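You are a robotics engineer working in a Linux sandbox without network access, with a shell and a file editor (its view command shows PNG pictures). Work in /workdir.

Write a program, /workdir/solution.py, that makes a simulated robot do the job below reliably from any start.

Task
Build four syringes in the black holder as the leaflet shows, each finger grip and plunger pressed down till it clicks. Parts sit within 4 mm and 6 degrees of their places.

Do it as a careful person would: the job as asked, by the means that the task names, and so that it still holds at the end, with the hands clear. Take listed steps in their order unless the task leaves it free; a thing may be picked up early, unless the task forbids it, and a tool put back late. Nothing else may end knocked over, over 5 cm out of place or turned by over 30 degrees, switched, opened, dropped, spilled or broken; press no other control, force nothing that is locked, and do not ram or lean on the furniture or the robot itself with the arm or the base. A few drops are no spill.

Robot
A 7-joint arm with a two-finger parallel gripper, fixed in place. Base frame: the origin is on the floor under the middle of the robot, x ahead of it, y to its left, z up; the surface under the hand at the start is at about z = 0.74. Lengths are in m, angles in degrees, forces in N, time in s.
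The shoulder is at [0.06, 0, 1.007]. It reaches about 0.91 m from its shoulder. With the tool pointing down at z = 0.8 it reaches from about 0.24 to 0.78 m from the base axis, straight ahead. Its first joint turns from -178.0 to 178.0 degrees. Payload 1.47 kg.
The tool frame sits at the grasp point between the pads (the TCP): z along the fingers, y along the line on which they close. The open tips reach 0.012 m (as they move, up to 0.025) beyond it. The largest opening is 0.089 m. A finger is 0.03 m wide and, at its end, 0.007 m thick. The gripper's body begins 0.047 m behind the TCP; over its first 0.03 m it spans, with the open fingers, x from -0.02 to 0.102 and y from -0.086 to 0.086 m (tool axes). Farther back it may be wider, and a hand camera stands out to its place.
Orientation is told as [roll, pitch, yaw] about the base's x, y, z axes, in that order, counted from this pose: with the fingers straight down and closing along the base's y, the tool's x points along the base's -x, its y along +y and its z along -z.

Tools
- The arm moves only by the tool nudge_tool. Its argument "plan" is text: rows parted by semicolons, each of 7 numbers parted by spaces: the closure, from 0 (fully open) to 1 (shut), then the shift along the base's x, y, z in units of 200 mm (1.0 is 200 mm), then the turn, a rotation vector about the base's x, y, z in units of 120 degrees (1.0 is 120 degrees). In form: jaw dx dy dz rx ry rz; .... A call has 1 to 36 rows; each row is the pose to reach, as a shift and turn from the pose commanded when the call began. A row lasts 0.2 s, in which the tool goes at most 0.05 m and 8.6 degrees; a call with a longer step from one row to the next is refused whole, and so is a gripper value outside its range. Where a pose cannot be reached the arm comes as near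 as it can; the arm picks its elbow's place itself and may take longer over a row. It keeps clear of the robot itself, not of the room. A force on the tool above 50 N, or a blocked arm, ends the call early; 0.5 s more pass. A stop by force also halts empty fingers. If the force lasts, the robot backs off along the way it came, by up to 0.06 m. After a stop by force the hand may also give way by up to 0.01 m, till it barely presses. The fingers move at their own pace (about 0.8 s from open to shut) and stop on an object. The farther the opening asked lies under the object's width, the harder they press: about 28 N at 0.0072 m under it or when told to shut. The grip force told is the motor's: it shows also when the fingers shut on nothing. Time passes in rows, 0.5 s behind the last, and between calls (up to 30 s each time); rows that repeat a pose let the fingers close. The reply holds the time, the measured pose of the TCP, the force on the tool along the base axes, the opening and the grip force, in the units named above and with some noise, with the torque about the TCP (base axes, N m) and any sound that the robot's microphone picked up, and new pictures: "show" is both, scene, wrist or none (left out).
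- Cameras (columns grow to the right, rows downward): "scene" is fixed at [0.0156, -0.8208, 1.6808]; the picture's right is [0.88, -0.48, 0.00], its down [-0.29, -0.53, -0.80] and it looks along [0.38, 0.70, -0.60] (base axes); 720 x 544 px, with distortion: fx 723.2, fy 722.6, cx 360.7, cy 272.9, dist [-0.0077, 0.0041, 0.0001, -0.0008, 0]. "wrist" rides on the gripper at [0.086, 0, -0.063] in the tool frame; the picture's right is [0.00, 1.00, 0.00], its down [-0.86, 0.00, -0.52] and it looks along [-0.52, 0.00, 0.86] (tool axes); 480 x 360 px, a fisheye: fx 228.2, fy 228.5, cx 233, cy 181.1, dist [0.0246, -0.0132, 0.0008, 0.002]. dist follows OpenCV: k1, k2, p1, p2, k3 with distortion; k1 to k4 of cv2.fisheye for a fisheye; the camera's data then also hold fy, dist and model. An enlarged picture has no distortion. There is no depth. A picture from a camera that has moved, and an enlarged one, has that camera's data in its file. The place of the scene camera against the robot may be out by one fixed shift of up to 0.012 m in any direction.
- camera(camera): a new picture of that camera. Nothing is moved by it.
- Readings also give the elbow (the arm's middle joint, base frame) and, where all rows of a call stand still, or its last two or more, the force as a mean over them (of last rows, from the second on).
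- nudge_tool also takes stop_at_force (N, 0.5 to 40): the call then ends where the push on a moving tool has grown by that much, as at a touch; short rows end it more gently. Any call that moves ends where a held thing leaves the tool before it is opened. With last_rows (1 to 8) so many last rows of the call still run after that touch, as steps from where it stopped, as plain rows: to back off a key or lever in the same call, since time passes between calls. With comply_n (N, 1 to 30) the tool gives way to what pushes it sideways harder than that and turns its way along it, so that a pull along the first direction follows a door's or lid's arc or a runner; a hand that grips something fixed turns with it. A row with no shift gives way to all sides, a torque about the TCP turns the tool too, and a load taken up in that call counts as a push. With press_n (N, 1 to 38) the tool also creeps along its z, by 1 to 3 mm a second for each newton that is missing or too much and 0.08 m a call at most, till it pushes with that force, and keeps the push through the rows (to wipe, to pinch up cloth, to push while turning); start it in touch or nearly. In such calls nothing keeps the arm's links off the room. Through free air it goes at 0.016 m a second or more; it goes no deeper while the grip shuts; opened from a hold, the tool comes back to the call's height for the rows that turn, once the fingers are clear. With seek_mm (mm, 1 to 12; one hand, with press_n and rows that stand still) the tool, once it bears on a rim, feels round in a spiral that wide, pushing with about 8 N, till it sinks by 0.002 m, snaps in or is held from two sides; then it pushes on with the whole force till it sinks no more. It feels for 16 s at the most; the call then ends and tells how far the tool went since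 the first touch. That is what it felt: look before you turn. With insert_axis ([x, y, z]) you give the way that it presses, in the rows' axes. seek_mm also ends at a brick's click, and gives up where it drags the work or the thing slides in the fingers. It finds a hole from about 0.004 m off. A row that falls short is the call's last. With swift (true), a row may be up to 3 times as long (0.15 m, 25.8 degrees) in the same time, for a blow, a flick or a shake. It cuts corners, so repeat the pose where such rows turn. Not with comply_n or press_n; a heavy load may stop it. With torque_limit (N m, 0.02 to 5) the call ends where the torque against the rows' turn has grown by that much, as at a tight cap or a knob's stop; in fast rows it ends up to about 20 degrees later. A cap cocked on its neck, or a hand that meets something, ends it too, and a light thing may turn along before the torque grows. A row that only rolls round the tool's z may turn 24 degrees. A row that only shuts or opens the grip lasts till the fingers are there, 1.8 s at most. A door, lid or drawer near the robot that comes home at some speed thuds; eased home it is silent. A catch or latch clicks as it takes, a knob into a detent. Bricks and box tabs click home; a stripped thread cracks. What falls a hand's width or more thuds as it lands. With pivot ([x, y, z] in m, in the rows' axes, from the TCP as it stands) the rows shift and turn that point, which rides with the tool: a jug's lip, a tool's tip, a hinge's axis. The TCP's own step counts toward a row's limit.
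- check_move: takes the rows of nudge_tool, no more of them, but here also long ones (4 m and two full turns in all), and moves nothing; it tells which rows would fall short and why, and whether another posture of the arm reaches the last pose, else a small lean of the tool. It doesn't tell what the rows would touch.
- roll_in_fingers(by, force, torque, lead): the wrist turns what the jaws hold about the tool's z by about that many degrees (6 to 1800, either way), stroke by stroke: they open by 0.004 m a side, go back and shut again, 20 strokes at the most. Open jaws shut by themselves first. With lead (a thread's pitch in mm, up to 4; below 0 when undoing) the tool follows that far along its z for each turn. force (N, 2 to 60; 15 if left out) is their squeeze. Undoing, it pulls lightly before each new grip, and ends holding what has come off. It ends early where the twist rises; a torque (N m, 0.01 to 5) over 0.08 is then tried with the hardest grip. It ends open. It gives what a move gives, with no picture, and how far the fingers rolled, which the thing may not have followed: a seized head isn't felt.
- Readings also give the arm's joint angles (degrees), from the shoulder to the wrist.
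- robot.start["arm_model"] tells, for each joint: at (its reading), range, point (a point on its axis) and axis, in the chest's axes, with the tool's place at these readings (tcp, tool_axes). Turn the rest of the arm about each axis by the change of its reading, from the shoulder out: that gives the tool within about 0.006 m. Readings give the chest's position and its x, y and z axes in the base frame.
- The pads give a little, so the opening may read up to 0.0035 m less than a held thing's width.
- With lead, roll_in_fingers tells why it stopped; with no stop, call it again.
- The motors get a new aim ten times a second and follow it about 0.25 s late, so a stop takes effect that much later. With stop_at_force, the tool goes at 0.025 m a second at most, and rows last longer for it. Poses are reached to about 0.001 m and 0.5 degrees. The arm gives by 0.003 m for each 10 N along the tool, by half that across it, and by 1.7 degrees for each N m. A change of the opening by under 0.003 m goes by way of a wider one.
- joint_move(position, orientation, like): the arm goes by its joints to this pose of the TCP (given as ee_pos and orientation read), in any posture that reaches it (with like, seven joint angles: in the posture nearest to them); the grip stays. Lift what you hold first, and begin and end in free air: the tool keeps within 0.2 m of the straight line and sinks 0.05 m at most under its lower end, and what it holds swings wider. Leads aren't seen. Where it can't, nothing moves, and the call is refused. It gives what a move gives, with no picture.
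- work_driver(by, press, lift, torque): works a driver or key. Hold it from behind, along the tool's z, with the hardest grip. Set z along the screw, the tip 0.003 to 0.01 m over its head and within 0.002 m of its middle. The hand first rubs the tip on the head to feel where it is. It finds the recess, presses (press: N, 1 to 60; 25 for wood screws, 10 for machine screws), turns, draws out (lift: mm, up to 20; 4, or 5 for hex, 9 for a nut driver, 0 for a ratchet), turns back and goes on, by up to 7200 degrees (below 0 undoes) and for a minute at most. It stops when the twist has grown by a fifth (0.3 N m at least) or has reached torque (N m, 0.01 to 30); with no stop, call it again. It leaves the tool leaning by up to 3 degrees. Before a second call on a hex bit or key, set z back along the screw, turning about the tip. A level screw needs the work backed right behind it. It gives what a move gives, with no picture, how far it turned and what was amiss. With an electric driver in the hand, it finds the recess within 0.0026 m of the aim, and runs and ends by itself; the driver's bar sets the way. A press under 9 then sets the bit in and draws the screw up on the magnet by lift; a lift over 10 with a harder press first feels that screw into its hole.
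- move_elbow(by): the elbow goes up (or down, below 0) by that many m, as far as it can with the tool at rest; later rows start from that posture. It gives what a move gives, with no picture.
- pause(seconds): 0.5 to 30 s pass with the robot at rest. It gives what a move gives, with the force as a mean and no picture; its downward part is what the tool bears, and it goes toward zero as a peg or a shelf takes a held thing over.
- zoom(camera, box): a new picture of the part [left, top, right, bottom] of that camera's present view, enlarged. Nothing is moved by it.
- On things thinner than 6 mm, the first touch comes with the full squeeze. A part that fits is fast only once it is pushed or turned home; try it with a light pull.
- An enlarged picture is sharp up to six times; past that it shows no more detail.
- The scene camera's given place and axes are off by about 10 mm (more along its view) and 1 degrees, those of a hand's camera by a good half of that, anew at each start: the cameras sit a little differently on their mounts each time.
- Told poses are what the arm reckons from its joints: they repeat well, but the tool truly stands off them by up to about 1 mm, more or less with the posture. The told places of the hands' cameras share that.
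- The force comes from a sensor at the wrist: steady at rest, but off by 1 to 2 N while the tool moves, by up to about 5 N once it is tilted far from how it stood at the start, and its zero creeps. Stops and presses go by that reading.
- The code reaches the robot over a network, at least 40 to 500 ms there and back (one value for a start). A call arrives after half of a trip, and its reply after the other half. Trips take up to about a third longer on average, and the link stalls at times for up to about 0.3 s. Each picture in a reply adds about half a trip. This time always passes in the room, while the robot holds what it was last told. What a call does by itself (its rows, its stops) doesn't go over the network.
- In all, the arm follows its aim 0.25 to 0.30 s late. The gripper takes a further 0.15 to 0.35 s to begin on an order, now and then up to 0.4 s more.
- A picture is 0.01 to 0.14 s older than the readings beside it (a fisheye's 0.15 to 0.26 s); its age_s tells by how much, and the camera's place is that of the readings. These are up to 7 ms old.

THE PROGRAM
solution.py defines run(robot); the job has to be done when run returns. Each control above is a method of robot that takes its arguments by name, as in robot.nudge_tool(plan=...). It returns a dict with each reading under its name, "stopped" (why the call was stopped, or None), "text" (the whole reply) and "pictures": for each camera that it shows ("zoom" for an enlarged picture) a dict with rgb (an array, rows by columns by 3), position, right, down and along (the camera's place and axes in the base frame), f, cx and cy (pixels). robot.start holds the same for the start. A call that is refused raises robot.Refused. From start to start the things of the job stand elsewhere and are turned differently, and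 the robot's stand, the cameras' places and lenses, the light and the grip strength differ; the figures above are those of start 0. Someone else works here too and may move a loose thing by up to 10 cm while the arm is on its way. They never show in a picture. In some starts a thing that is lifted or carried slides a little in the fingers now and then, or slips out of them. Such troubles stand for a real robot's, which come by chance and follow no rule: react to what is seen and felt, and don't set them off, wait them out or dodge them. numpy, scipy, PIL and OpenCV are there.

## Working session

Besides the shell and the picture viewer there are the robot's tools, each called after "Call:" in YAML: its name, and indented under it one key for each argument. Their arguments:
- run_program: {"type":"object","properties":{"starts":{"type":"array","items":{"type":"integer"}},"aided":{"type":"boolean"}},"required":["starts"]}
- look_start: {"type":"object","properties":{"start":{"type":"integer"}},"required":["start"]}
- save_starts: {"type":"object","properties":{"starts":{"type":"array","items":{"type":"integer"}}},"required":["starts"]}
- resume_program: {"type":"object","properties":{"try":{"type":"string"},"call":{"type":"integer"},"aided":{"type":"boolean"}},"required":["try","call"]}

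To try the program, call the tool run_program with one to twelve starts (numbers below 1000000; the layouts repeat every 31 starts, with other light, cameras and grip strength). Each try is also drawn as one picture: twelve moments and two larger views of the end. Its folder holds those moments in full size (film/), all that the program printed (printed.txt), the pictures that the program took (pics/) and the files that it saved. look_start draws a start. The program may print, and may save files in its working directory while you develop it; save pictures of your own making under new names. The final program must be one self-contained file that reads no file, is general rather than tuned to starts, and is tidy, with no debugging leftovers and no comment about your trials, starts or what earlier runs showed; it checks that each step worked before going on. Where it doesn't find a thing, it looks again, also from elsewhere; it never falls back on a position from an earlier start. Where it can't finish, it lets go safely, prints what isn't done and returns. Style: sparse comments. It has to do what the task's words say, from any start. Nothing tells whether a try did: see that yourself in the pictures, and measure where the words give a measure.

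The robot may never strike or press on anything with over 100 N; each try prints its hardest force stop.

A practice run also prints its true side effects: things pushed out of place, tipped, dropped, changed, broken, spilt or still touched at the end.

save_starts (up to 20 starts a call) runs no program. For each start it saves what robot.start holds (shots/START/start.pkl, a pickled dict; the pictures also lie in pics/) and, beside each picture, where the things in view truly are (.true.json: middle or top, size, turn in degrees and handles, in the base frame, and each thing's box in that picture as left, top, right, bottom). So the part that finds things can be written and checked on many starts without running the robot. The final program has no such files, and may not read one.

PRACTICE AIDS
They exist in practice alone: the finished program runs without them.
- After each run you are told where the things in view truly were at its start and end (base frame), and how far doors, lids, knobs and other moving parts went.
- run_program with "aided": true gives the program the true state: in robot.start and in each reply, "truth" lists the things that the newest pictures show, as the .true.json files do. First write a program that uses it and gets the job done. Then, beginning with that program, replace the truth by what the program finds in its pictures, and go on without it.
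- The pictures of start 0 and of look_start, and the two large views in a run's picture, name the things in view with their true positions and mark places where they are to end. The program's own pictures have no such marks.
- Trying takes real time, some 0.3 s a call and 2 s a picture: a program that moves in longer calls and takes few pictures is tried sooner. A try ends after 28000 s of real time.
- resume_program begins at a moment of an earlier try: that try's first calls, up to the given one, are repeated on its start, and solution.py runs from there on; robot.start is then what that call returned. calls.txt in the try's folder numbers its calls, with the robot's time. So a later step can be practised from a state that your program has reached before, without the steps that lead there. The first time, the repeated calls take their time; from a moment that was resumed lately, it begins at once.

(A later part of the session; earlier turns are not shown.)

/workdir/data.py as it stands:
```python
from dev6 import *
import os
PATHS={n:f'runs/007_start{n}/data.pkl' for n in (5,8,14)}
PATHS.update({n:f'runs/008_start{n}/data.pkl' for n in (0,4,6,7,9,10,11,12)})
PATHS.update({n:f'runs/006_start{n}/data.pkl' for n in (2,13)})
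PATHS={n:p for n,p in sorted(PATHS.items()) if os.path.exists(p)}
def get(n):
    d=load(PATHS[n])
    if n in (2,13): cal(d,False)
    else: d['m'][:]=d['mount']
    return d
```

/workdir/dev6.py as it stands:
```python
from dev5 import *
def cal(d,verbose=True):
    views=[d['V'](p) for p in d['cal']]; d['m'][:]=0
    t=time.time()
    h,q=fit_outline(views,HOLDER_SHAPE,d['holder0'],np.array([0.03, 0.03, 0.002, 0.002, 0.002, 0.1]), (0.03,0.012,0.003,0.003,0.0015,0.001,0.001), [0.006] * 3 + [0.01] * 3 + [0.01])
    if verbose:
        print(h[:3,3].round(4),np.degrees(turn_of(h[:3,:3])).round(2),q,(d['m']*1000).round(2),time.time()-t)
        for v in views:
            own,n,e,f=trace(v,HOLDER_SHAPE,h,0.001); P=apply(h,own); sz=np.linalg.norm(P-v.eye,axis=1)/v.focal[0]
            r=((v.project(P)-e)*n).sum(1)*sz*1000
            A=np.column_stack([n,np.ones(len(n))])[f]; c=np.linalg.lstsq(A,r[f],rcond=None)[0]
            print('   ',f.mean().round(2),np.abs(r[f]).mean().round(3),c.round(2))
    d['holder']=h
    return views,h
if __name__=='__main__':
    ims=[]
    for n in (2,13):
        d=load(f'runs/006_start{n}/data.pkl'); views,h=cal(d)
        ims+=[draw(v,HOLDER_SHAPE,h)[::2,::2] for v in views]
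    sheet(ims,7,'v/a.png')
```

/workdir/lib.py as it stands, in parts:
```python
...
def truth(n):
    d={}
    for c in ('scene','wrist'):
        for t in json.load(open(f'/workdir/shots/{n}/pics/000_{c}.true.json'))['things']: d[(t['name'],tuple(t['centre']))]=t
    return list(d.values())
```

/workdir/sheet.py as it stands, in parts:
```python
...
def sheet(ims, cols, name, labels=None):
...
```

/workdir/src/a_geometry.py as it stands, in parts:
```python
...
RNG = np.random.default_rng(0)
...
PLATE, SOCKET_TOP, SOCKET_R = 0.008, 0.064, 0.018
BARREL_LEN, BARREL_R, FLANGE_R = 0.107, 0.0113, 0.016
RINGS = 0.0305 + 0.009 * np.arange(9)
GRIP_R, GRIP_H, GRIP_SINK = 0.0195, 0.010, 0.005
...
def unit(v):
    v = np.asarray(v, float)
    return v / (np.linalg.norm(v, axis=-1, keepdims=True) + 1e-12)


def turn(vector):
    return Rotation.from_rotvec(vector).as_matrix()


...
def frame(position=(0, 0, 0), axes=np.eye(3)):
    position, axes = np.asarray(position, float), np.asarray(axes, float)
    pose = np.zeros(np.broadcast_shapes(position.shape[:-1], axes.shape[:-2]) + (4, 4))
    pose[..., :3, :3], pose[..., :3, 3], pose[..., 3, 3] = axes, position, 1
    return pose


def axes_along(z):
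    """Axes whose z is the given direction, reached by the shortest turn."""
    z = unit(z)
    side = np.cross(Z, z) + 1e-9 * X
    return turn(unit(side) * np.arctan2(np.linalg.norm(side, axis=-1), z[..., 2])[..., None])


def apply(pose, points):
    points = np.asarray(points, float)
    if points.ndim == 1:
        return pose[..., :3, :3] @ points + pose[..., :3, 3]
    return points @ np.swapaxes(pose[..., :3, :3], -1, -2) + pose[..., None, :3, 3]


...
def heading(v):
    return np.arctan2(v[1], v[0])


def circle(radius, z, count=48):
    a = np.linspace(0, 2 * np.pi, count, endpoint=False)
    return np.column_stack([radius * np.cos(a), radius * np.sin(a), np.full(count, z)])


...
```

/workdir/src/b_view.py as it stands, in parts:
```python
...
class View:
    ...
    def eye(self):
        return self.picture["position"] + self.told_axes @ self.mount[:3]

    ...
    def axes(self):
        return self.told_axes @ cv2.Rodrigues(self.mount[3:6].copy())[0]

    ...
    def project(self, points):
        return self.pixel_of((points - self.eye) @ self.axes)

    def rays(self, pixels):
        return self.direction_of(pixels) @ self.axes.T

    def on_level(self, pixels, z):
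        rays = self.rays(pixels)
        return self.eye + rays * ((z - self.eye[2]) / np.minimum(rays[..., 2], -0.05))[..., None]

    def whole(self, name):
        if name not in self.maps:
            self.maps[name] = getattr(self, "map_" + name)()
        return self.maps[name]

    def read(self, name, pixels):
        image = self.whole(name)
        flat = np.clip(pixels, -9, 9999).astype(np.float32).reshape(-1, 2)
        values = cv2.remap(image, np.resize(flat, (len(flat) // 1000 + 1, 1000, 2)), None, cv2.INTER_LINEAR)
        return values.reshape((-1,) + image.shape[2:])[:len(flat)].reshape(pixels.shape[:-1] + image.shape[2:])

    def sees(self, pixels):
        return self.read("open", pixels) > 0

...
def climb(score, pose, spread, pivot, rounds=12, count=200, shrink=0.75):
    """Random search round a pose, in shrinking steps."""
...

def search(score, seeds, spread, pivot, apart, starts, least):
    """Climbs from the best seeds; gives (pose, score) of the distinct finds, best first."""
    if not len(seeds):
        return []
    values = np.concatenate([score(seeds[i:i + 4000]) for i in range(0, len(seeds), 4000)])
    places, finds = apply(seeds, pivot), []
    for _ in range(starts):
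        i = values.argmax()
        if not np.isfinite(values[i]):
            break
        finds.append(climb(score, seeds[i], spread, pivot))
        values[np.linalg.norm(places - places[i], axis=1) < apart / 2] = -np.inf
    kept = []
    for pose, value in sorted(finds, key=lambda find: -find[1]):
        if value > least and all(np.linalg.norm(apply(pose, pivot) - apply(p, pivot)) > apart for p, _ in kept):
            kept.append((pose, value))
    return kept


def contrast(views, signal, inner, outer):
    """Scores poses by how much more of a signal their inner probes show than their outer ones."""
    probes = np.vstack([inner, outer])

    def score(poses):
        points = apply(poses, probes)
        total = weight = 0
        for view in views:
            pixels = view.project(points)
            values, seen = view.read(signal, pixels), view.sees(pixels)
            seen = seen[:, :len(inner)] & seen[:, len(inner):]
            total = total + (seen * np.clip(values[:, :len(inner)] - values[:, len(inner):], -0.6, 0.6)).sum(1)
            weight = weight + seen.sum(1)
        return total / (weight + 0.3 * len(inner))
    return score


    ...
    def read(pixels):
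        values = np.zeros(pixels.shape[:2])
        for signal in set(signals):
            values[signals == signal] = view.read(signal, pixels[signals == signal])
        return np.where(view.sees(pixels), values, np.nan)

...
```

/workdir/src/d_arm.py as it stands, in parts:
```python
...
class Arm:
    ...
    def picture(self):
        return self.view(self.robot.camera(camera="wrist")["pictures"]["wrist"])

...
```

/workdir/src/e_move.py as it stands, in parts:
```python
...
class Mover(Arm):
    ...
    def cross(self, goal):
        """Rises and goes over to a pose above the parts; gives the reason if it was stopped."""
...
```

View /workdir/v/a.png

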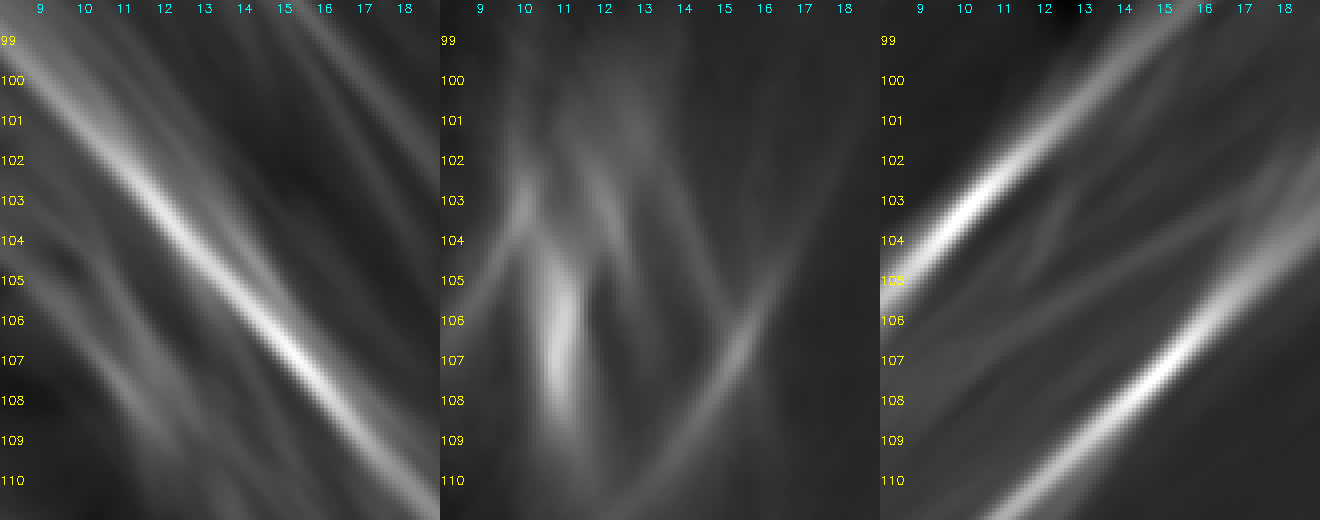

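```bash
cd /workdir && python3 - <<'EOF'
p='/workdir/src/a_geometry.py'; s=open(p).read()
s=s.replace("RINGS = 0.0305 + 0.009 * np.arange(9)","RINGS = 0.0315 + 0.00882 * np.arange(9) - 0.00025 * (np.arange(9) % 2)")
open(p,'w').write(s)
EOF
cat > src/c_find2.py <<'EOF'


MIDDLE = 0.5 * BARREL_LEN * Z
BARREL_PROFILE = np.array([(0.0, 0.003), (0.003, 0.005), (0.026, BARREL_R), (0.104, FLANGE_R), (BARREL_LEN, FLANGE_R)])


def underhang(axes, profile=BARREL_PROFILE):
    """How far the lowest point of a round part lies below its tip."""
    upness = axes[..., 2:]
    return (profile[:, 1] * np.sqrt(np.maximum(1 - upness ** 2, 0)) - profile[:, 0] * upness).max(-1)


def arcs(poses, eye, levels, radius, degrees):
    """Points on circles round the poses' z axes; 0 degrees faces the eye."""
    tip, axis, angles = poses[:, :3, 3], poses[:, :3, 2], np.radians(degrees)[:, None]
    side = unit(np.cross(axis, eye - tip))
    around = np.cos(angles) * np.cross(side, axis)[:, None] + np.sin(angles) * side[:, None]
    return tip[:, None, None] + np.reshape(levels, (-1, 1, 1)) * axis[:, None, None] + radius * around[:, None]


def drawn(view, signal, curves):
    """How well each point of the curves lies on a thin dark line."""
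    pixels = view.project(curves)
    (x, y), lines = np.moveaxis(unit(np.gradient(pixels, axis=2)), -1, 0), view.read(signal, pixels)
    return lines[..., 0] * (y * y - x * x) - 2 * lines[..., 1] * x * y


def barrel_score(views, signal="lines", table=None, count=9):
    """Scores poses by a barrel's printed rings, the rim of its flange and its dark cap."""
    def score(poses):
        total = 0
        for view in views:
            rings = drawn(view, signal, arcs(poses, view.eye, RINGS, BARREL_R, np.linspace(-60, 60, count))).mean(2)
            total = total + 0.5 * rings.mean(1) + 0.5 * np.sort(rings, 1)[:, 1:6].mean(1)
            if count > 3:
                rim = drawn(view, signal, arcs(poses, view.eye, 0.1064, 0.0153, np.arange(0, 360, 18)))
                cap = view.read("dark", view.project(arcs(poses, view.eye, (0.003, 0.006), 0.0085, (-90, 90))))
                core = view.read("dark", view.project(arcs(poses, view.eye, (0.003, 0.006), 0.003, (-60, 60))))
                total = total + 0.3 * rim.mean((1, 2)) + 0.3 * np.clip(core - cap, -0.1, 0.3).mean((1, 2))
        if table is None:
            return total / len(views)
        gap = poses[:, 2, 3] - underhang(poses[:, :3, 2]) - table
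        return total / len(views) - 20 * np.maximum(np.abs(gap - 0.0045) - 0.006, 0)
    return score


def barrel_seeds(view, table, count, wanted):
    """Resting barrels with one of their thick rings on a dark line of the picture."""
    lines = view.whole("lines")
    pixels = np.argwhere(cv2.magnitude(lines[..., 0], lines[..., 1]) > 0.3)[:, ::-1].astype(float)
    pixels = pixels[wanted(view.on_level(pixels, table + 0.01)) | wanted(view.on_level(pixels, table + 0.08))]
    if not len(pixels):
        return np.zeros((0, 4, 4))
    pixels = pixels[RNG.integers(len(pixels), size=count)]
    line = view.read("lines", pixels)
    angle = np.arctan2(line[:, 1], line[:, 0]) / 2
    ray = view.rays(pixels)
    across = unit(np.cross(ray, view.rays(pixels + np.column_stack([np.cos(angle), np.sin(angle)]))))
    level = unit(np.cross(across, Z)) * RNG.choice((-1, 1), (count, 1))
    steep = unit(Z - across * across[:, 2:])
    kind = RNG.uniform(size=(count, 1))
    slope = np.where(kind < 0.45, RNG.normal(0.02, 0.04, kind.shape), RNG.uniform(0, np.pi / 2, kind.shape))
    axis = np.where((kind > 0.8) & (np.abs(across[:, 2:]) < 0.2), Z, np.cos(slope) * level + np.sin(slope) * steep)
    front = unit(np.cross(np.cross(axis, -ray), axis))
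    offset = RNG.choice(RINGS[::2], (count, 1)) * axis + BARREL_R * front
    height = table + RNG.choice((0, 0, PLATE), count) + underhang(axis) + offset[:, 2]
    seeds = frame(view.on_level(pixels, height) - offset, axes_along(axis))
    return seeds[wanted(apply(seeds, MIDDLE))]


def settle_barrel(views, pose, table=None):
    """Refines a pose, minding that the rings also fit when shifted or end for end."""
    wide, fine = barrel_score(views, "wide_lines", table), barrel_score(views, "lines", table)
    ends = [pose, pose @ frame((RINGS[0] + RINGS[-1]) * Z, turn(np.pi * X))]
    trials = np.array([end @ frame(k * (RINGS[2] - RINGS[0]) / 2 * Z) for end in ends for k in range(-4, 5)])
    pose = trials[barrel_score(views, "wide_lines")(trials).argmax()]
    pose = climb(wide, pose, (0.003,) * 3 + (0.04,) * 3, MIDDLE, 8)[0]
    return climb(fine, pose, (0.001,) * 3 + (0.012,) * 3, MIDDLE, 10)


def find_barrels(views, table, wanted, count=60000, starts=40):
    """(pose, score) of the barrels that rest at wanted places, best first."""
    quick, seeds = barrel_score(views, "wide_lines", count=3), []
    for view in views * (count // 10000 // len(views)):
        some = barrel_seeds(view, table, 10000, wanted)
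        if len(some):
            seeds.append(some[np.argsort(-quick(some))[:300]])
    if not seeds:
        return []
    finds = search(barrel_score(views, "wide_lines", table), np.concatenate(seeds), (0.003,) * 3 + (0.05,) * 3, MIDDLE,
                   0.025, starts, 0.1, rounds=8, count=100)
    return distinct([settle_barrel(views, pose, table) for pose, _ in finds[:12]], MIDDLE, 0.025, 0.1)
EOF
python3 - <<'EOF'
p='/workdir/src/b_view.py'; s=open(p).read()
old=s[s.index("def search(score"):s.index("def contrast(")]
new='''def distinct(finds, pivot, apart, least):
    kept = []
    for pose, value in sorted(finds, key=lambda find: -find[1]):
        if value > least and all(np.linalg.norm(apply(pose, pivot) - apply(p, pivot)) > apart for p, _ in kept):
            kept.append((pose, value))
    return kept


def search(score, seeds, spread, pivot, apart, starts, least, **effort):
    """Climbs from the best seeds; gives (pose, score) of the distinct finds, best first."""
    if not len(seeds):
        return []
    values = np.concatenate([score(seeds[i:i + 1000]) for i in range(0, len(seeds), 1000)])
    places, finds = apply(seeds, pivot), []
    while len(finds) < starts and np.isfinite(values.max()):
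        i = values.argmax()
        finds.append(climb(score, seeds[i], spread, pivot, **effort))
        values[np.linalg.norm(places - places[i], axis=1) < apart / 2] = -np.inf
    return distinct(finds, pivot, apart, least)


'''
s=s.replace(old,new)
open(p,'w').write(s)
EOF
cat > dev11.py <<'EOF'
from data import *
import resource
ns=[int(a) for a in sys.argv[1:]] or list(PATHS)
for n in ns:
    d=get(n); H=np.linalg.inv(d['holder'])
    def wanted(p):
        q=apply(H,p); return (np.abs(q[:,0])<0.32)&(q[:,1]>-0.3)&(q[:,1]<0.62)
    T=[t for t in d['truth'] if t['name']=='glass barrel']
    for k,(w,f) in enumerate(d['survey']):
        if f is None: continue
        v=d['V'](f); t0=time.time()
        F=find_barrels([v],0.74,wanted,count=150000)
        out=[];hit=set()
        for P,s in F[:8]:
            c=apply(P,MIDDLE); e=[np.linalg.norm(c-t['centre']) for t in T]; i=int(np.argmin(e))
            if e[i]<0.03: out.append('%.2f[%d %.0fmm %.0f]'%(s,i,e[i]*1000,np.degrees(np.arccos(P[2,2]))-T[i]['tilt'])); hit.add(i)
            else: out.append('%.2f(x)'%s)
        miss=[(i,t['tilt'],int(v.sees(v.project(np.array([t['centre']])))[0])) for i,t in enumerate(T) if i not in hit]
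        print(n,k,'%.1fs'%(time.time()-t0),' '.join(out),'MISS' if miss else '',miss or '',flush=True)
print(resource.getrusage(0).ru_maxrss/1e3)
EOF
export OMP_NUM_THREADS=1 OPENBLAS_NUM_THREADS=1; (python3 dev11.py 0 2 4 5 6 7 > o1.txt 2>&1 &); python3 dev11.py 8 9 10 11 13 14 > o2.txt 2>&1; sleep 5; cat o1.txt o2.txt
```

```text
0 1 2.8s 0.83(x) 0.74[3 3mm -0] 0.72[1 2mm 1] 0.72[0 3mm 0] 0.69[2 4mm 0] 0.63(x) 0.61(x) 0.50(x)  
0 2 2.8s 0.75(x) 0.71[1 0mm 0] 0.70[3 5mm 1] 0.58(x) 0.58(x) 0.54[0 28mm 153] 0.50(x) 0.49(x) MISS [(2, 0, 1)]
2 1 2.8s 0.61(x) 0.54[2 1mm 0] 0.53[1 1mm 0] 0.48(x) 0.45(x) 0.41(x) 0.35(x) 0.34(x) MISS [(0, 0, 1), (3, 52, 1)]
4 1 2.8s 0.60[0 1mm 0] 0.59[1 1mm 0] 0.59[3 28mm 153] 0.55[2 18mm 57] 0.55(x) 0.51(x) 0.49(x) 0.48(x)  
4 2 2.8s 0.84(x) 0.63[3 15mm 2] 0.54(x) 0.53[3 18mm 53] 0.48(x) 0.40(x) 0.38(x) 0.38(x) MISS [(0, 0, 1), (1, 0, 1), (2, 0, 1)]
5 1 2.9s 0.55(x) 0.49[2 2mm -1] 0.48[3 2mm 1] 0.46(x) 0.45(x) 0.44(x) 0.40(x) 0.38(x) MISS [(0, 0, 1), (1, 0, 1)]
5 2 2.8s 0.71[2 5mm 1] 0.58[0 2mm 0] 0.49(x) 0.45(x) 0.44(x) 0.41[3 28mm 158] 0.37(x) 0.31(x) MISS [(1, 0, 1)]
6 1 2.7s 0.65[3 5mm -1] 0.59(x) 0.57(x) 0.56[0 2mm 1] 0.53(x) 0.53(x) 0.45(x) 0.44(x) MISS [(1, 0, 1), (2, 0, 1)]
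6 2 2.6s 0.69[1 1mm 0] 0.65(x) 0.62(x) 0.62(x) 0.49(x) 0.46(x) 0.39(x) 0.37(x) MISS [(0, 0, 1), (2, 0, 1), (3, 90, 1)]
7 1 2.6s 0.58(x) 0.52[2 1mm 0] 0.52(x) 0.47[3 1mm 0] 0.46(x) 0.44(x) 0.40(x) 0.40(x) MISS [(0, 0, 1), (1, 0, 1)]
7 2 2.6s 0.67(x) 0.65[2 2mm 0] 0.53[3 3mm 0] 0.52(x) 0.49(x) 0.45(x) 0.30(x) 0.27(x) MISS [(0, 0, 1), (1, 0, 1)]
280.088
8 1 2.9s 0.80[0 2mm 0] 0.69[2 2mm 0] 0.60(x) 0.56(x) 0.52(x) 0.49(x) 0.47(x) 0.46(x) MISS [(1, 0, 1), (3, 0, 1)]
8 2 2.8s 0.76[2 2mm 0] 0.74[0 2mm 0] 0.72[3 1mm 0] 0.70[1 2mm 0] 0.69(x) 0.68(x) 0.64(x) 0.58(x)  
9 1 2.8s 0.85[3 3mm -1] 0.77(x) 0.74[0 1mm 0] 0.71[2 2mm 0] 0.69[1 2mm 0] 0.65(x) 0.63(x) 0.60(x)  
9 2 2.9s 0.79[0 4mm 0] 0.78[3 5mm -1] 0.77[2 26mm 150] 0.69(x) 0.63(x) 0.62[1 27mm 23] 0.57(x) 0.53(x)  
10 1 2.8s 0.79[1 3mm 0] 0.72[0 2mm 0] 0.63[2 1mm 0] 0.56(x) 0.53(x) 0.52(x) 0.49(x) 0.49(x) MISS [(3, 0, 1)]
10 2 2.7s 0.73[0 3mm 0] 0.71[1 1mm 0] 0.68[3 2mm 0] 0.67(x) 0.63[2 19mm 57] 0.60(x) 0.59(x) 0.56(x)  
11 1 2.9s 0.90[2 1mm 1] 0.82[3 15mm 15] 0.76[1 3mm 1] 0.73[0 3mm 0] 0.60(x) 0.58(x) 0.57(x) 0.52(x)  
11 2 2.8s 0.81(x) 0.78[3 8mm 1] 0.75[0 1mm 0] 0.64[3 19mm 54] 0.58[1 26mm 164] 0.53(x) 0.47(x) 0.44(x) MISS [(2, 90, 1)]
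13 1 2.8s 0.84[1 2mm 0] 0.81[2 2mm -0] 0.80[0 26mm 24] 0.80(x) 0.69(x) 0.57(x) 0.51(x) 0.50(x) MISS [(3, 88, 1)]
13 2 3.0s 0.84[0 2mm 0] 0.84[3 1mm -1] 0.71[1 1mm 0] 0.66(x) 0.62(x) 0.61(x) 0.46(x) 0.42(x) MISS [(2, 12, 1)]
14 1 2.7s 0.78[3 2mm 2] 0.78[2 2mm 0] 0.76[0 1mm 1] 0.70(x) 0.70[1 1mm 0] 0.67(x) 0.67[3 28mm 1] 0.64(x)  
14 2 2.6s 0.75[3 5mm -1] 0.70[2 3mm 0] 0.62(x) 0.56[0 26mm 155] 0.54[0 17mm 21] 0.49(x) 0.48(x) 0.47(x) MISS [(1, 0, 1)]
292.544
```

```bash
cd /workdir && cat >> data.py <<'EOF'
def draw_barrel(im,v,P,col,label=None,k=1):
    for a in v.project(arcs(P[None],v.eye,RINGS[::2],BARREL_R,np.linspace(-90,90,9)))[0]: cv2.polylines(im,[(a*k).round().astype(np.int32)],False,col,1,cv2.LINE_AA)
    a=v.project(arcs(P[None],v.eye,0.107,0.016,np.arange(0,361,20)))[0,0]; cv2.polylines(im,[(a*k).round().astype(np.int32)],False,col,1,cv2.LINE_AA)
    t=(v.project(P[:3,3])*k).round().astype(int); cv2.circle(im,tuple(t),3,col,1)
    if label: cv2.putText(im,label,tuple(t+5),0,.5,col,1,cv2.LINE_AA)
EOF
cat > dev12.py <<'EOF'
from data import *
ims=[]
for n,k in ((0,2),(4,2),(6,2),(7,1)):
    d=get(n); H=np.linalg.inv(d['holder'])
    def wanted(p):
        q=apply(H,p); return (np.abs(q[:,0])<0.32)&(q[:,1]>-0.3)&(q[:,1]<0.62)
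    v=d['V'](d['survey'][k][1]); F=find_barrels([v],0.74,wanted,count=150000)
    im=cv2.resize(v.rgb,None,fx=.55,fy=.55,interpolation=cv2.INTER_AREA)
    for P,s in F: draw_barrel(im,v,P,(255,0,0),'%.2f'%s,.55)
    ims.append(im[:700,:950])
sheet(ims,2,'v/a.png')
EOF
python3 dev12.py
```

```text
(no output)
```

View /workdir/v/a.png

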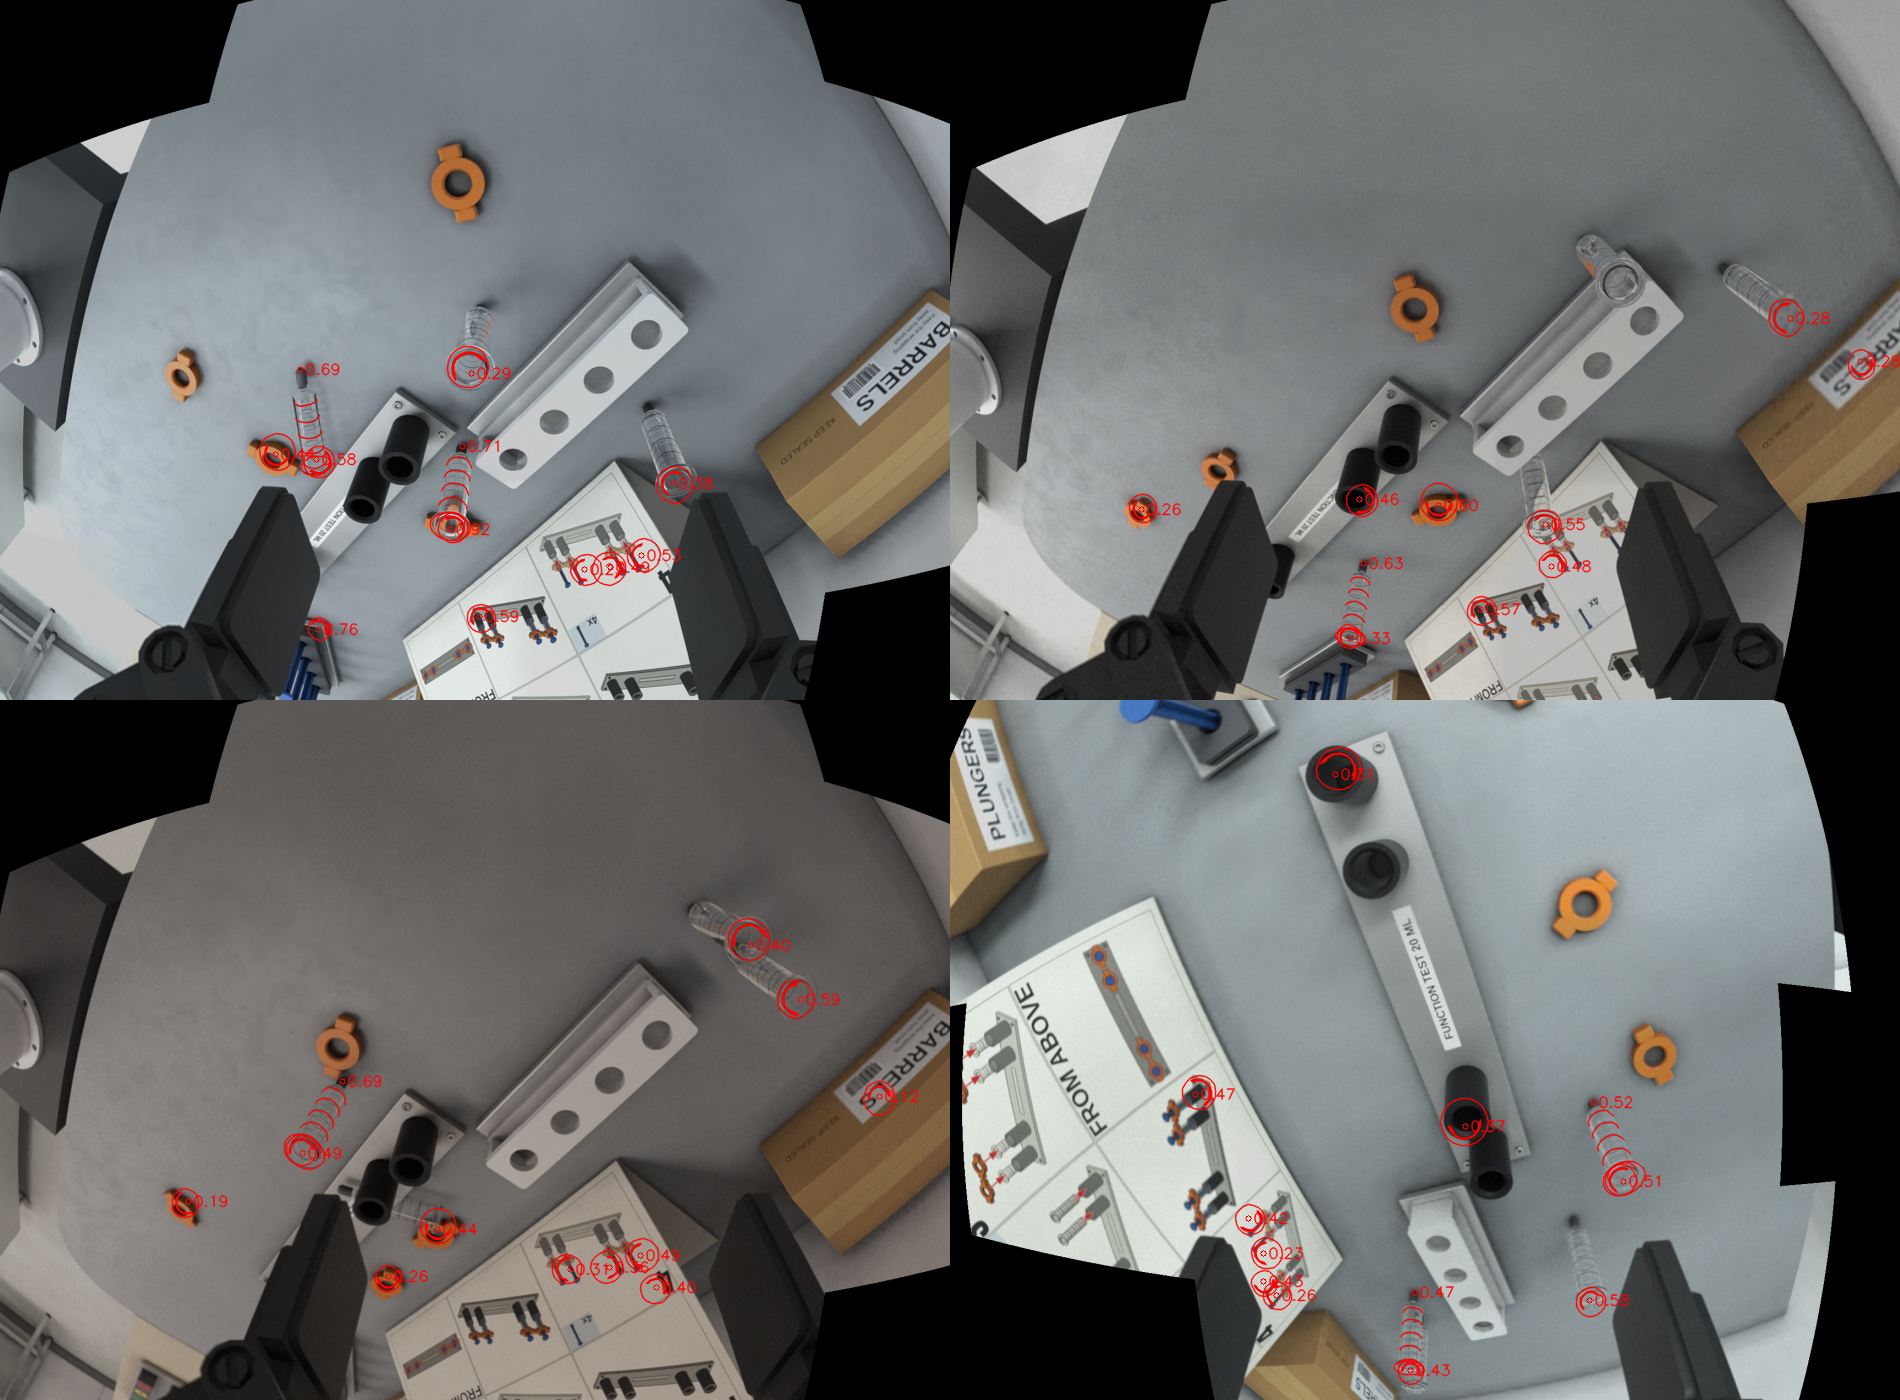

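```bash
cd /workdir && python3 - <<'EOF'
p='/workdir/src/c_find2.py'; s=open(p).read()
old=s[s.index("        total = 0\n"):s.index("        if table is None:")]
new='''        total = 0
        for view in views:
            rings = drawn(view, signal, arcs(poses, view.eye, RINGS, BARREL_R, np.linspace(-60, 60, count))).mean(2)
            value = 0.5 * rings.mean(1) + 0.5 * np.sort(rings, 1)[:, 1:6].mean(1)
            if count > 3:
                rim = drawn(view, signal, arcs(poses, view.eye, 0.1064, 0.0153, np.arange(0, 360, 18)))
                cap = view.read("dark", view.project(arcs(poses, view.eye, (0.003, 0.006), 0.0085, (-90, 90))))
                core = view.read("dark", view.project(arcs(poses, view.eye, (0.003, 0.006), 0.003, (-60, 60))))
                value += 0.3 * rim.mean((1, 2)) + 0.3 * np.clip(core - cap, -0.1, 0.3).mean((1, 2))
            ends = view.project(apply(poses, RINGS[[0, -1], None] * Z))
            total = total + value * np.clip(np.linalg.norm(ends[:, 0] - ends[:, 1], axis=1) / 20 - 1.6, 0, 1)
'''
s=s.replace(old,new)
open(p,'w').write(s)
EOF
cat > par.sh <<'EOF'
export OMP_NUM_THREADS=1 OPENBLAS_NUM_THREADS=1
python3 $1 0 2 4 5 6 7 > o1.txt 2>&1 &
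python3 $1 8 9 10 11 13 14 > o2.txt 2>&1; wait; cat o1.txt o2.txt
EOF
sh par.sh dev11.py
```

```text
0 1 3.1s 0.74[3 3mm -0] 0.73[1 2mm 1] 0.72[0 3mm 0] 0.70[2 3mm 0] 0.42(x) 0.36(x) 0.29(x) 0.26(x)  
0 2 3.0s 0.70[1 0mm 0] 0.70[3 5mm 1] 0.67[2 2mm 0] 0.38[0 3mm 1] 0.24(x) 0.23[1 28mm 22] 0.21(x) 0.19(x)  
2 1 3.2s 0.54[2 1mm 0] 0.53[1 1mm 0] 0.45[0 1mm 0] 0.26(x) 0.21[2 28mm 58] 0.21(x) 0.21(x) 0.20[0 29mm 41] MISS [(3, 52, 1)]
4 1 2.9s 0.61[0 1mm 0] 0.59[1 1mm 0] 0.50[2 1mm 1] 0.44(x) 0.43[3 10mm 1] 0.37[2 28mm 8] 0.27(x) 0.27(x)  
4 2 2.7s 0.63[3 15mm 2] 0.50[2 1mm 0] 0.46[1 2mm 1] 0.33(x) 0.28[3 20mm 25] 0.27[0 3mm 0] 0.25(x) 0.24(x)  
5 1 3.1s 0.49[2 11mm -3] 0.48[3 2mm 0] 0.43[1 3mm 0] 0.39[0 1mm 0] 0.32(x) 0.22(x) 0.21(x) 0.20(x)  
5 2 3.0s 0.70[2 5mm 1] 0.58[0 2mm 0] 0.31[1 2mm 1] 0.29(x) 0.22(x) 0.22(x) 0.20(x) 0.20(x) MISS [(3, 0, 1)]
6 1 3.1s 0.65[3 8mm 3] 0.56[0 2mm 1] 0.50[2 2mm 0] 0.49[1 1mm 0] 0.44[2 27mm 4] 0.37(x) 0.24(x) 0.24(x)  
6 2 3.0s 0.69[1 1mm 0] 0.33(x) 0.33[2 2mm 1] 0.32[0 4mm 1] 0.27[3 8mm 1] 0.24[3 27mm -0] 0.22[1 26mm 19] 0.20(x)  
7 1 2.7s 0.52[2 2mm 0] 0.47[3 2mm 0] 0.46[0 2mm 0] 0.27(x) 0.25[1 11mm 13] 0.25(x) 0.23(x) 0.18(x)  
7 2 2.8s 0.66[2 3mm 0] 0.53[1 1mm 0] 0.53[3 2mm 0] 0.29(x) 0.29(x) 0.25(x) 0.22(x) 0.19[0 10mm 6]  
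280.552
8 1 3.3s 0.80[0 2mm 0] 0.69[2 2mm 0] 0.50[3 2mm 0] 0.36(x) 0.32(x) 0.26(x) 0.24(x) 0.22(x) MISS [(1, 0, 1)]
8 2 2.9s 0.76[2 2mm 0] 0.75[0 2mm 0] 0.72[3 2mm 0] 0.69[1 2mm 0] 0.50(x) 0.37(x) 0.35(x) 0.26(x)  
9 1 2.9s 0.86[3 1mm 0] 0.75[0 2mm 0] 0.71[2 2mm 0] 0.69[1 2mm 0] 0.43(x) 0.27(x) 0.25(x) 0.25(x)  
9 2 2.8s 0.79[0 3mm 0] 0.78[3 4mm -1] 0.51[2 1mm 0] 0.40(x) 0.33(x) 0.30[1 2mm 4] 0.27(x) 0.24(x)  
10 1 2.8s 0.79[1 3mm 0] 0.72[0 2mm 0] 0.64[2 2mm 0] 0.49[3 3mm 1] 0.39(x) 0.27(x) 0.24(x) 0.21(x)  
10 2 2.8s 0.73[0 2mm 0] 0.72[1 1mm 0] 0.68[3 2mm 0] 0.59[2 1mm 0] 0.50(x) 0.34(x) 0.30(x) 0.29(x)  
11 1 3.1s 0.91[2 0mm 0] 0.74[1 2mm 0] 0.73[0 3mm 0] 0.48(x) 0.37(x) 0.30(x) 0.27[3 5mm 1]  
11 2 3.5s 0.75[0 1mm 0] 0.73[3 2mm 0] 0.40(x) 0.29(x) 0.28[1 4mm 1] 0.26(x) 0.24(x) 0.23(x) MISS [(2, 90, 1)]
13 1 2.9s 0.84[1 2mm 0] 0.78[2 2mm 0] 0.52[2 27mm 4] 0.52[0 2mm 0] 0.29(x) 0.29(x) 0.28(x) 0.28(x) MISS [(3, 88, 1)]
13 2 2.9s 0.86[3 3mm -2] 0.83[0 1mm 0] 0.71[1 1mm 0] 0.65(x) 0.45[2 12mm -0] 0.29(x) 0.29(x) 0.25(x)  
14 1 2.8s 0.79[3 3mm 1] 0.77[2 2mm 0] 0.76[0 2mm 1] 0.70[1 1mm 0] 0.69[3 28mm 0] 0.28(x) 0.26(x) 0.25[1 29mm 62]  
14 2 2.8s 0.75[3 5mm -1] 0.70[2 3mm 0] 0.47[1 2mm 1] 0.35[0 2mm 1] 0.30(x) 0.27(x) 0.24(x) 0.20(x)  
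295.544
```

```bash
cd /workdir && cat > dev13.py <<'EOF'
from data import *
def tpose(t): return frame([*t['centre'][:2],0.74],turn(np.radians(t['yaw'])*Z))
def box(im,v,P,lo,hi,col,k=1):
    c=np.array(list(itertools.product(*zip(lo,hi))))
    for a,b in itertools.combinations(c,2):
        if (a!=b).sum()==1: line(im,v,P,a,b,col,k)
def line(im,v,P,a,b,col,k=1):
    cv2.polylines(im,[(v.project(apply(P,np.linspace(a,b,20)))*k).round().astype(np.int32)],False,col,1,cv2.LINE_AA)
if __name__=='__main__':
  for n in PATHS:
    d=get(n); H=np.linalg.inv(d['holder']); seen=set(); o=[]
    for t in d['truth']+truth(n):
        if t['name'] in ('leaflet','barrel stand','barrel case','plunger case','plunger stand') and t['name'] not in seen:
            seen.add(t['name']); Q=H@tpose(t); o.append('%s %.3f %.3f %.0f'%(t['name'],*Q[:2,3],np.degrees(heading(Q[:3,0]))))
    print(n,' | '.join(sorted(o)))
  d=get(9); ims=[]
  for k in (1,2):
    v=d['V'](d['survey'][k][1]); im=v.rgb.copy()
    for t in d['truth']+truth(9):
        P=tpose(t); s=np.array(t['size'])/2
        if t['name']=='leaflet':
            c=[(-.21,-.0965,0),(.21,-.0965,0),(.21,.04,.265),(-.21,.04,.265),(-.21,-.0965,0),(-.21,.0965,0),(-.21,.04,.265)]
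            for a,b in zip(c,c[1:]): line(im,v,P,a,b,(255,0,0))
        elif 'stand' in t['name'] or 'case' in t['name']:
            box(im,v,P,(-s[0],-s[1],0),(s[0],s[1],2*s[2]),(0,255,0)); print(t)
    ims.append(cv2.resize(im,None,fx=.6,fy=.6,interpolation=cv2.INTER_AREA))
  sheet(ims,2,'v/a.png')
EOF
python3 dev13.py
```

```text
0 barrel stand 0.069 0.299 0 | leaflet 0.276 0.051 -87 | plunger case 0.350 -0.366 -89 | plunger stand 0.115 -0.322 32
2 barrel stand 0.087 0.325 -7 | leaflet 0.285 0.068 -81 | plunger case 0.349 -0.365 -89 | plunger stand -0.036 -0.328 17
4 barrel stand 0.070 0.301 0 | leaflet 0.290 0.069 -81 | plunger case 0.351 -0.364 -89 | plunger stand 0.182 -0.316 -2
5 barrel stand 0.067 0.299 4 | leaflet 0.290 0.027 -86 | plunger case 0.350 -0.366 -89 | plunger stand 0.118 -0.331 4
6 barrel stand 0.069 0.301 0 | leaflet 0.257 0.042 -91 | plunger case 0.350 -0.364 -89 | plunger stand 0.147 -0.323 28
7 barrel stand 0.071 0.300 0 | leaflet 0.293 0.056 -92 | plunger case 0.351 -0.365 -89 | plunger stand 0.085 -0.317 8
8 barrel stand 0.031 0.322 4 | leaflet 0.282 0.054 -95 | plunger case 0.349 -0.364 -89 | plunger stand 0.103 -0.350 -5
9 barrel stand 0.071 0.300 -0 | leaflet 0.275 0.107 -90 | plunger case 0.350 -0.365 -89 | plunger stand 0.109 -0.341 12
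10 barrel stand 0.070 0.302 0 | leaflet 0.273 0.051 -88 | plunger case 0.350 -0.363 -89 | plunger stand 0.037 -0.362 -5
11 barrel stand 0.070 0.300 0 | leaflet 0.276 0.048 -91 | plunger case 0.350 -0.365 -89 | plunger stand 0.034 -0.339 20
13 barrel stand 0.069 0.300 -0 | leaflet 0.260 0.106 -86 | plunger case 0.349 -0.365 -89 | plunger stand 0.016 -0.335 3
14 barrel stand 0.070 0.299 -0 | leaflet 0.256 0.051 -97 | plunger case 0.351 -0.366 -88 | plunger stand 0.154 -0.318 23
{'name': 'barrel stand', 'centre': [0.608, 0.358, 0.767], 'size': [0.068, 0.204, 0.055], 'yaw': 0.0, 'tilt': 0, 'foot_top_z': [0.74, 0.795]}
{'name': 'plunger stand', 'centre': [0.647, -0.283, 0.755], 'size': [0.068, 0.204, 0.031], 'yaw': 12.0, 'tilt': 0, 'foot_top_z': [0.74, 0.771]}
{'name': 'plunger case', 'centre': [0.888, -0.307, 0.782], 'size': [0.25, 0.14, 0.085], 'yaw': -89.0, 'tilt': 0, 'foot_top_z': [0.74, 0.825]}
{'name': 'barrel stand', 'centre': [0.608, 0.358, 0.767], 'size': [0.068, 0.204, 0.055], 'yaw': 0.0, 'tilt': 0, 'foot_top_z': [0.74, 0.795]}
{'name': 'plunger stand', 'centre': [0.647, -0.283, 0.755], 'size': [0.068, 0.204, 0.031], 'yaw': 12.0, 'tilt': 0, 'foot_top_z': [0.74, 0.771]}
{'name': 'plunger case', 'centre': [0.888, -0.307, 0.782], 'size': [0.25, 0.14, 0.085], 'yaw': -89.0, 'tilt': 0, 'foot_top_z': [0.74, 0.825]}
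```

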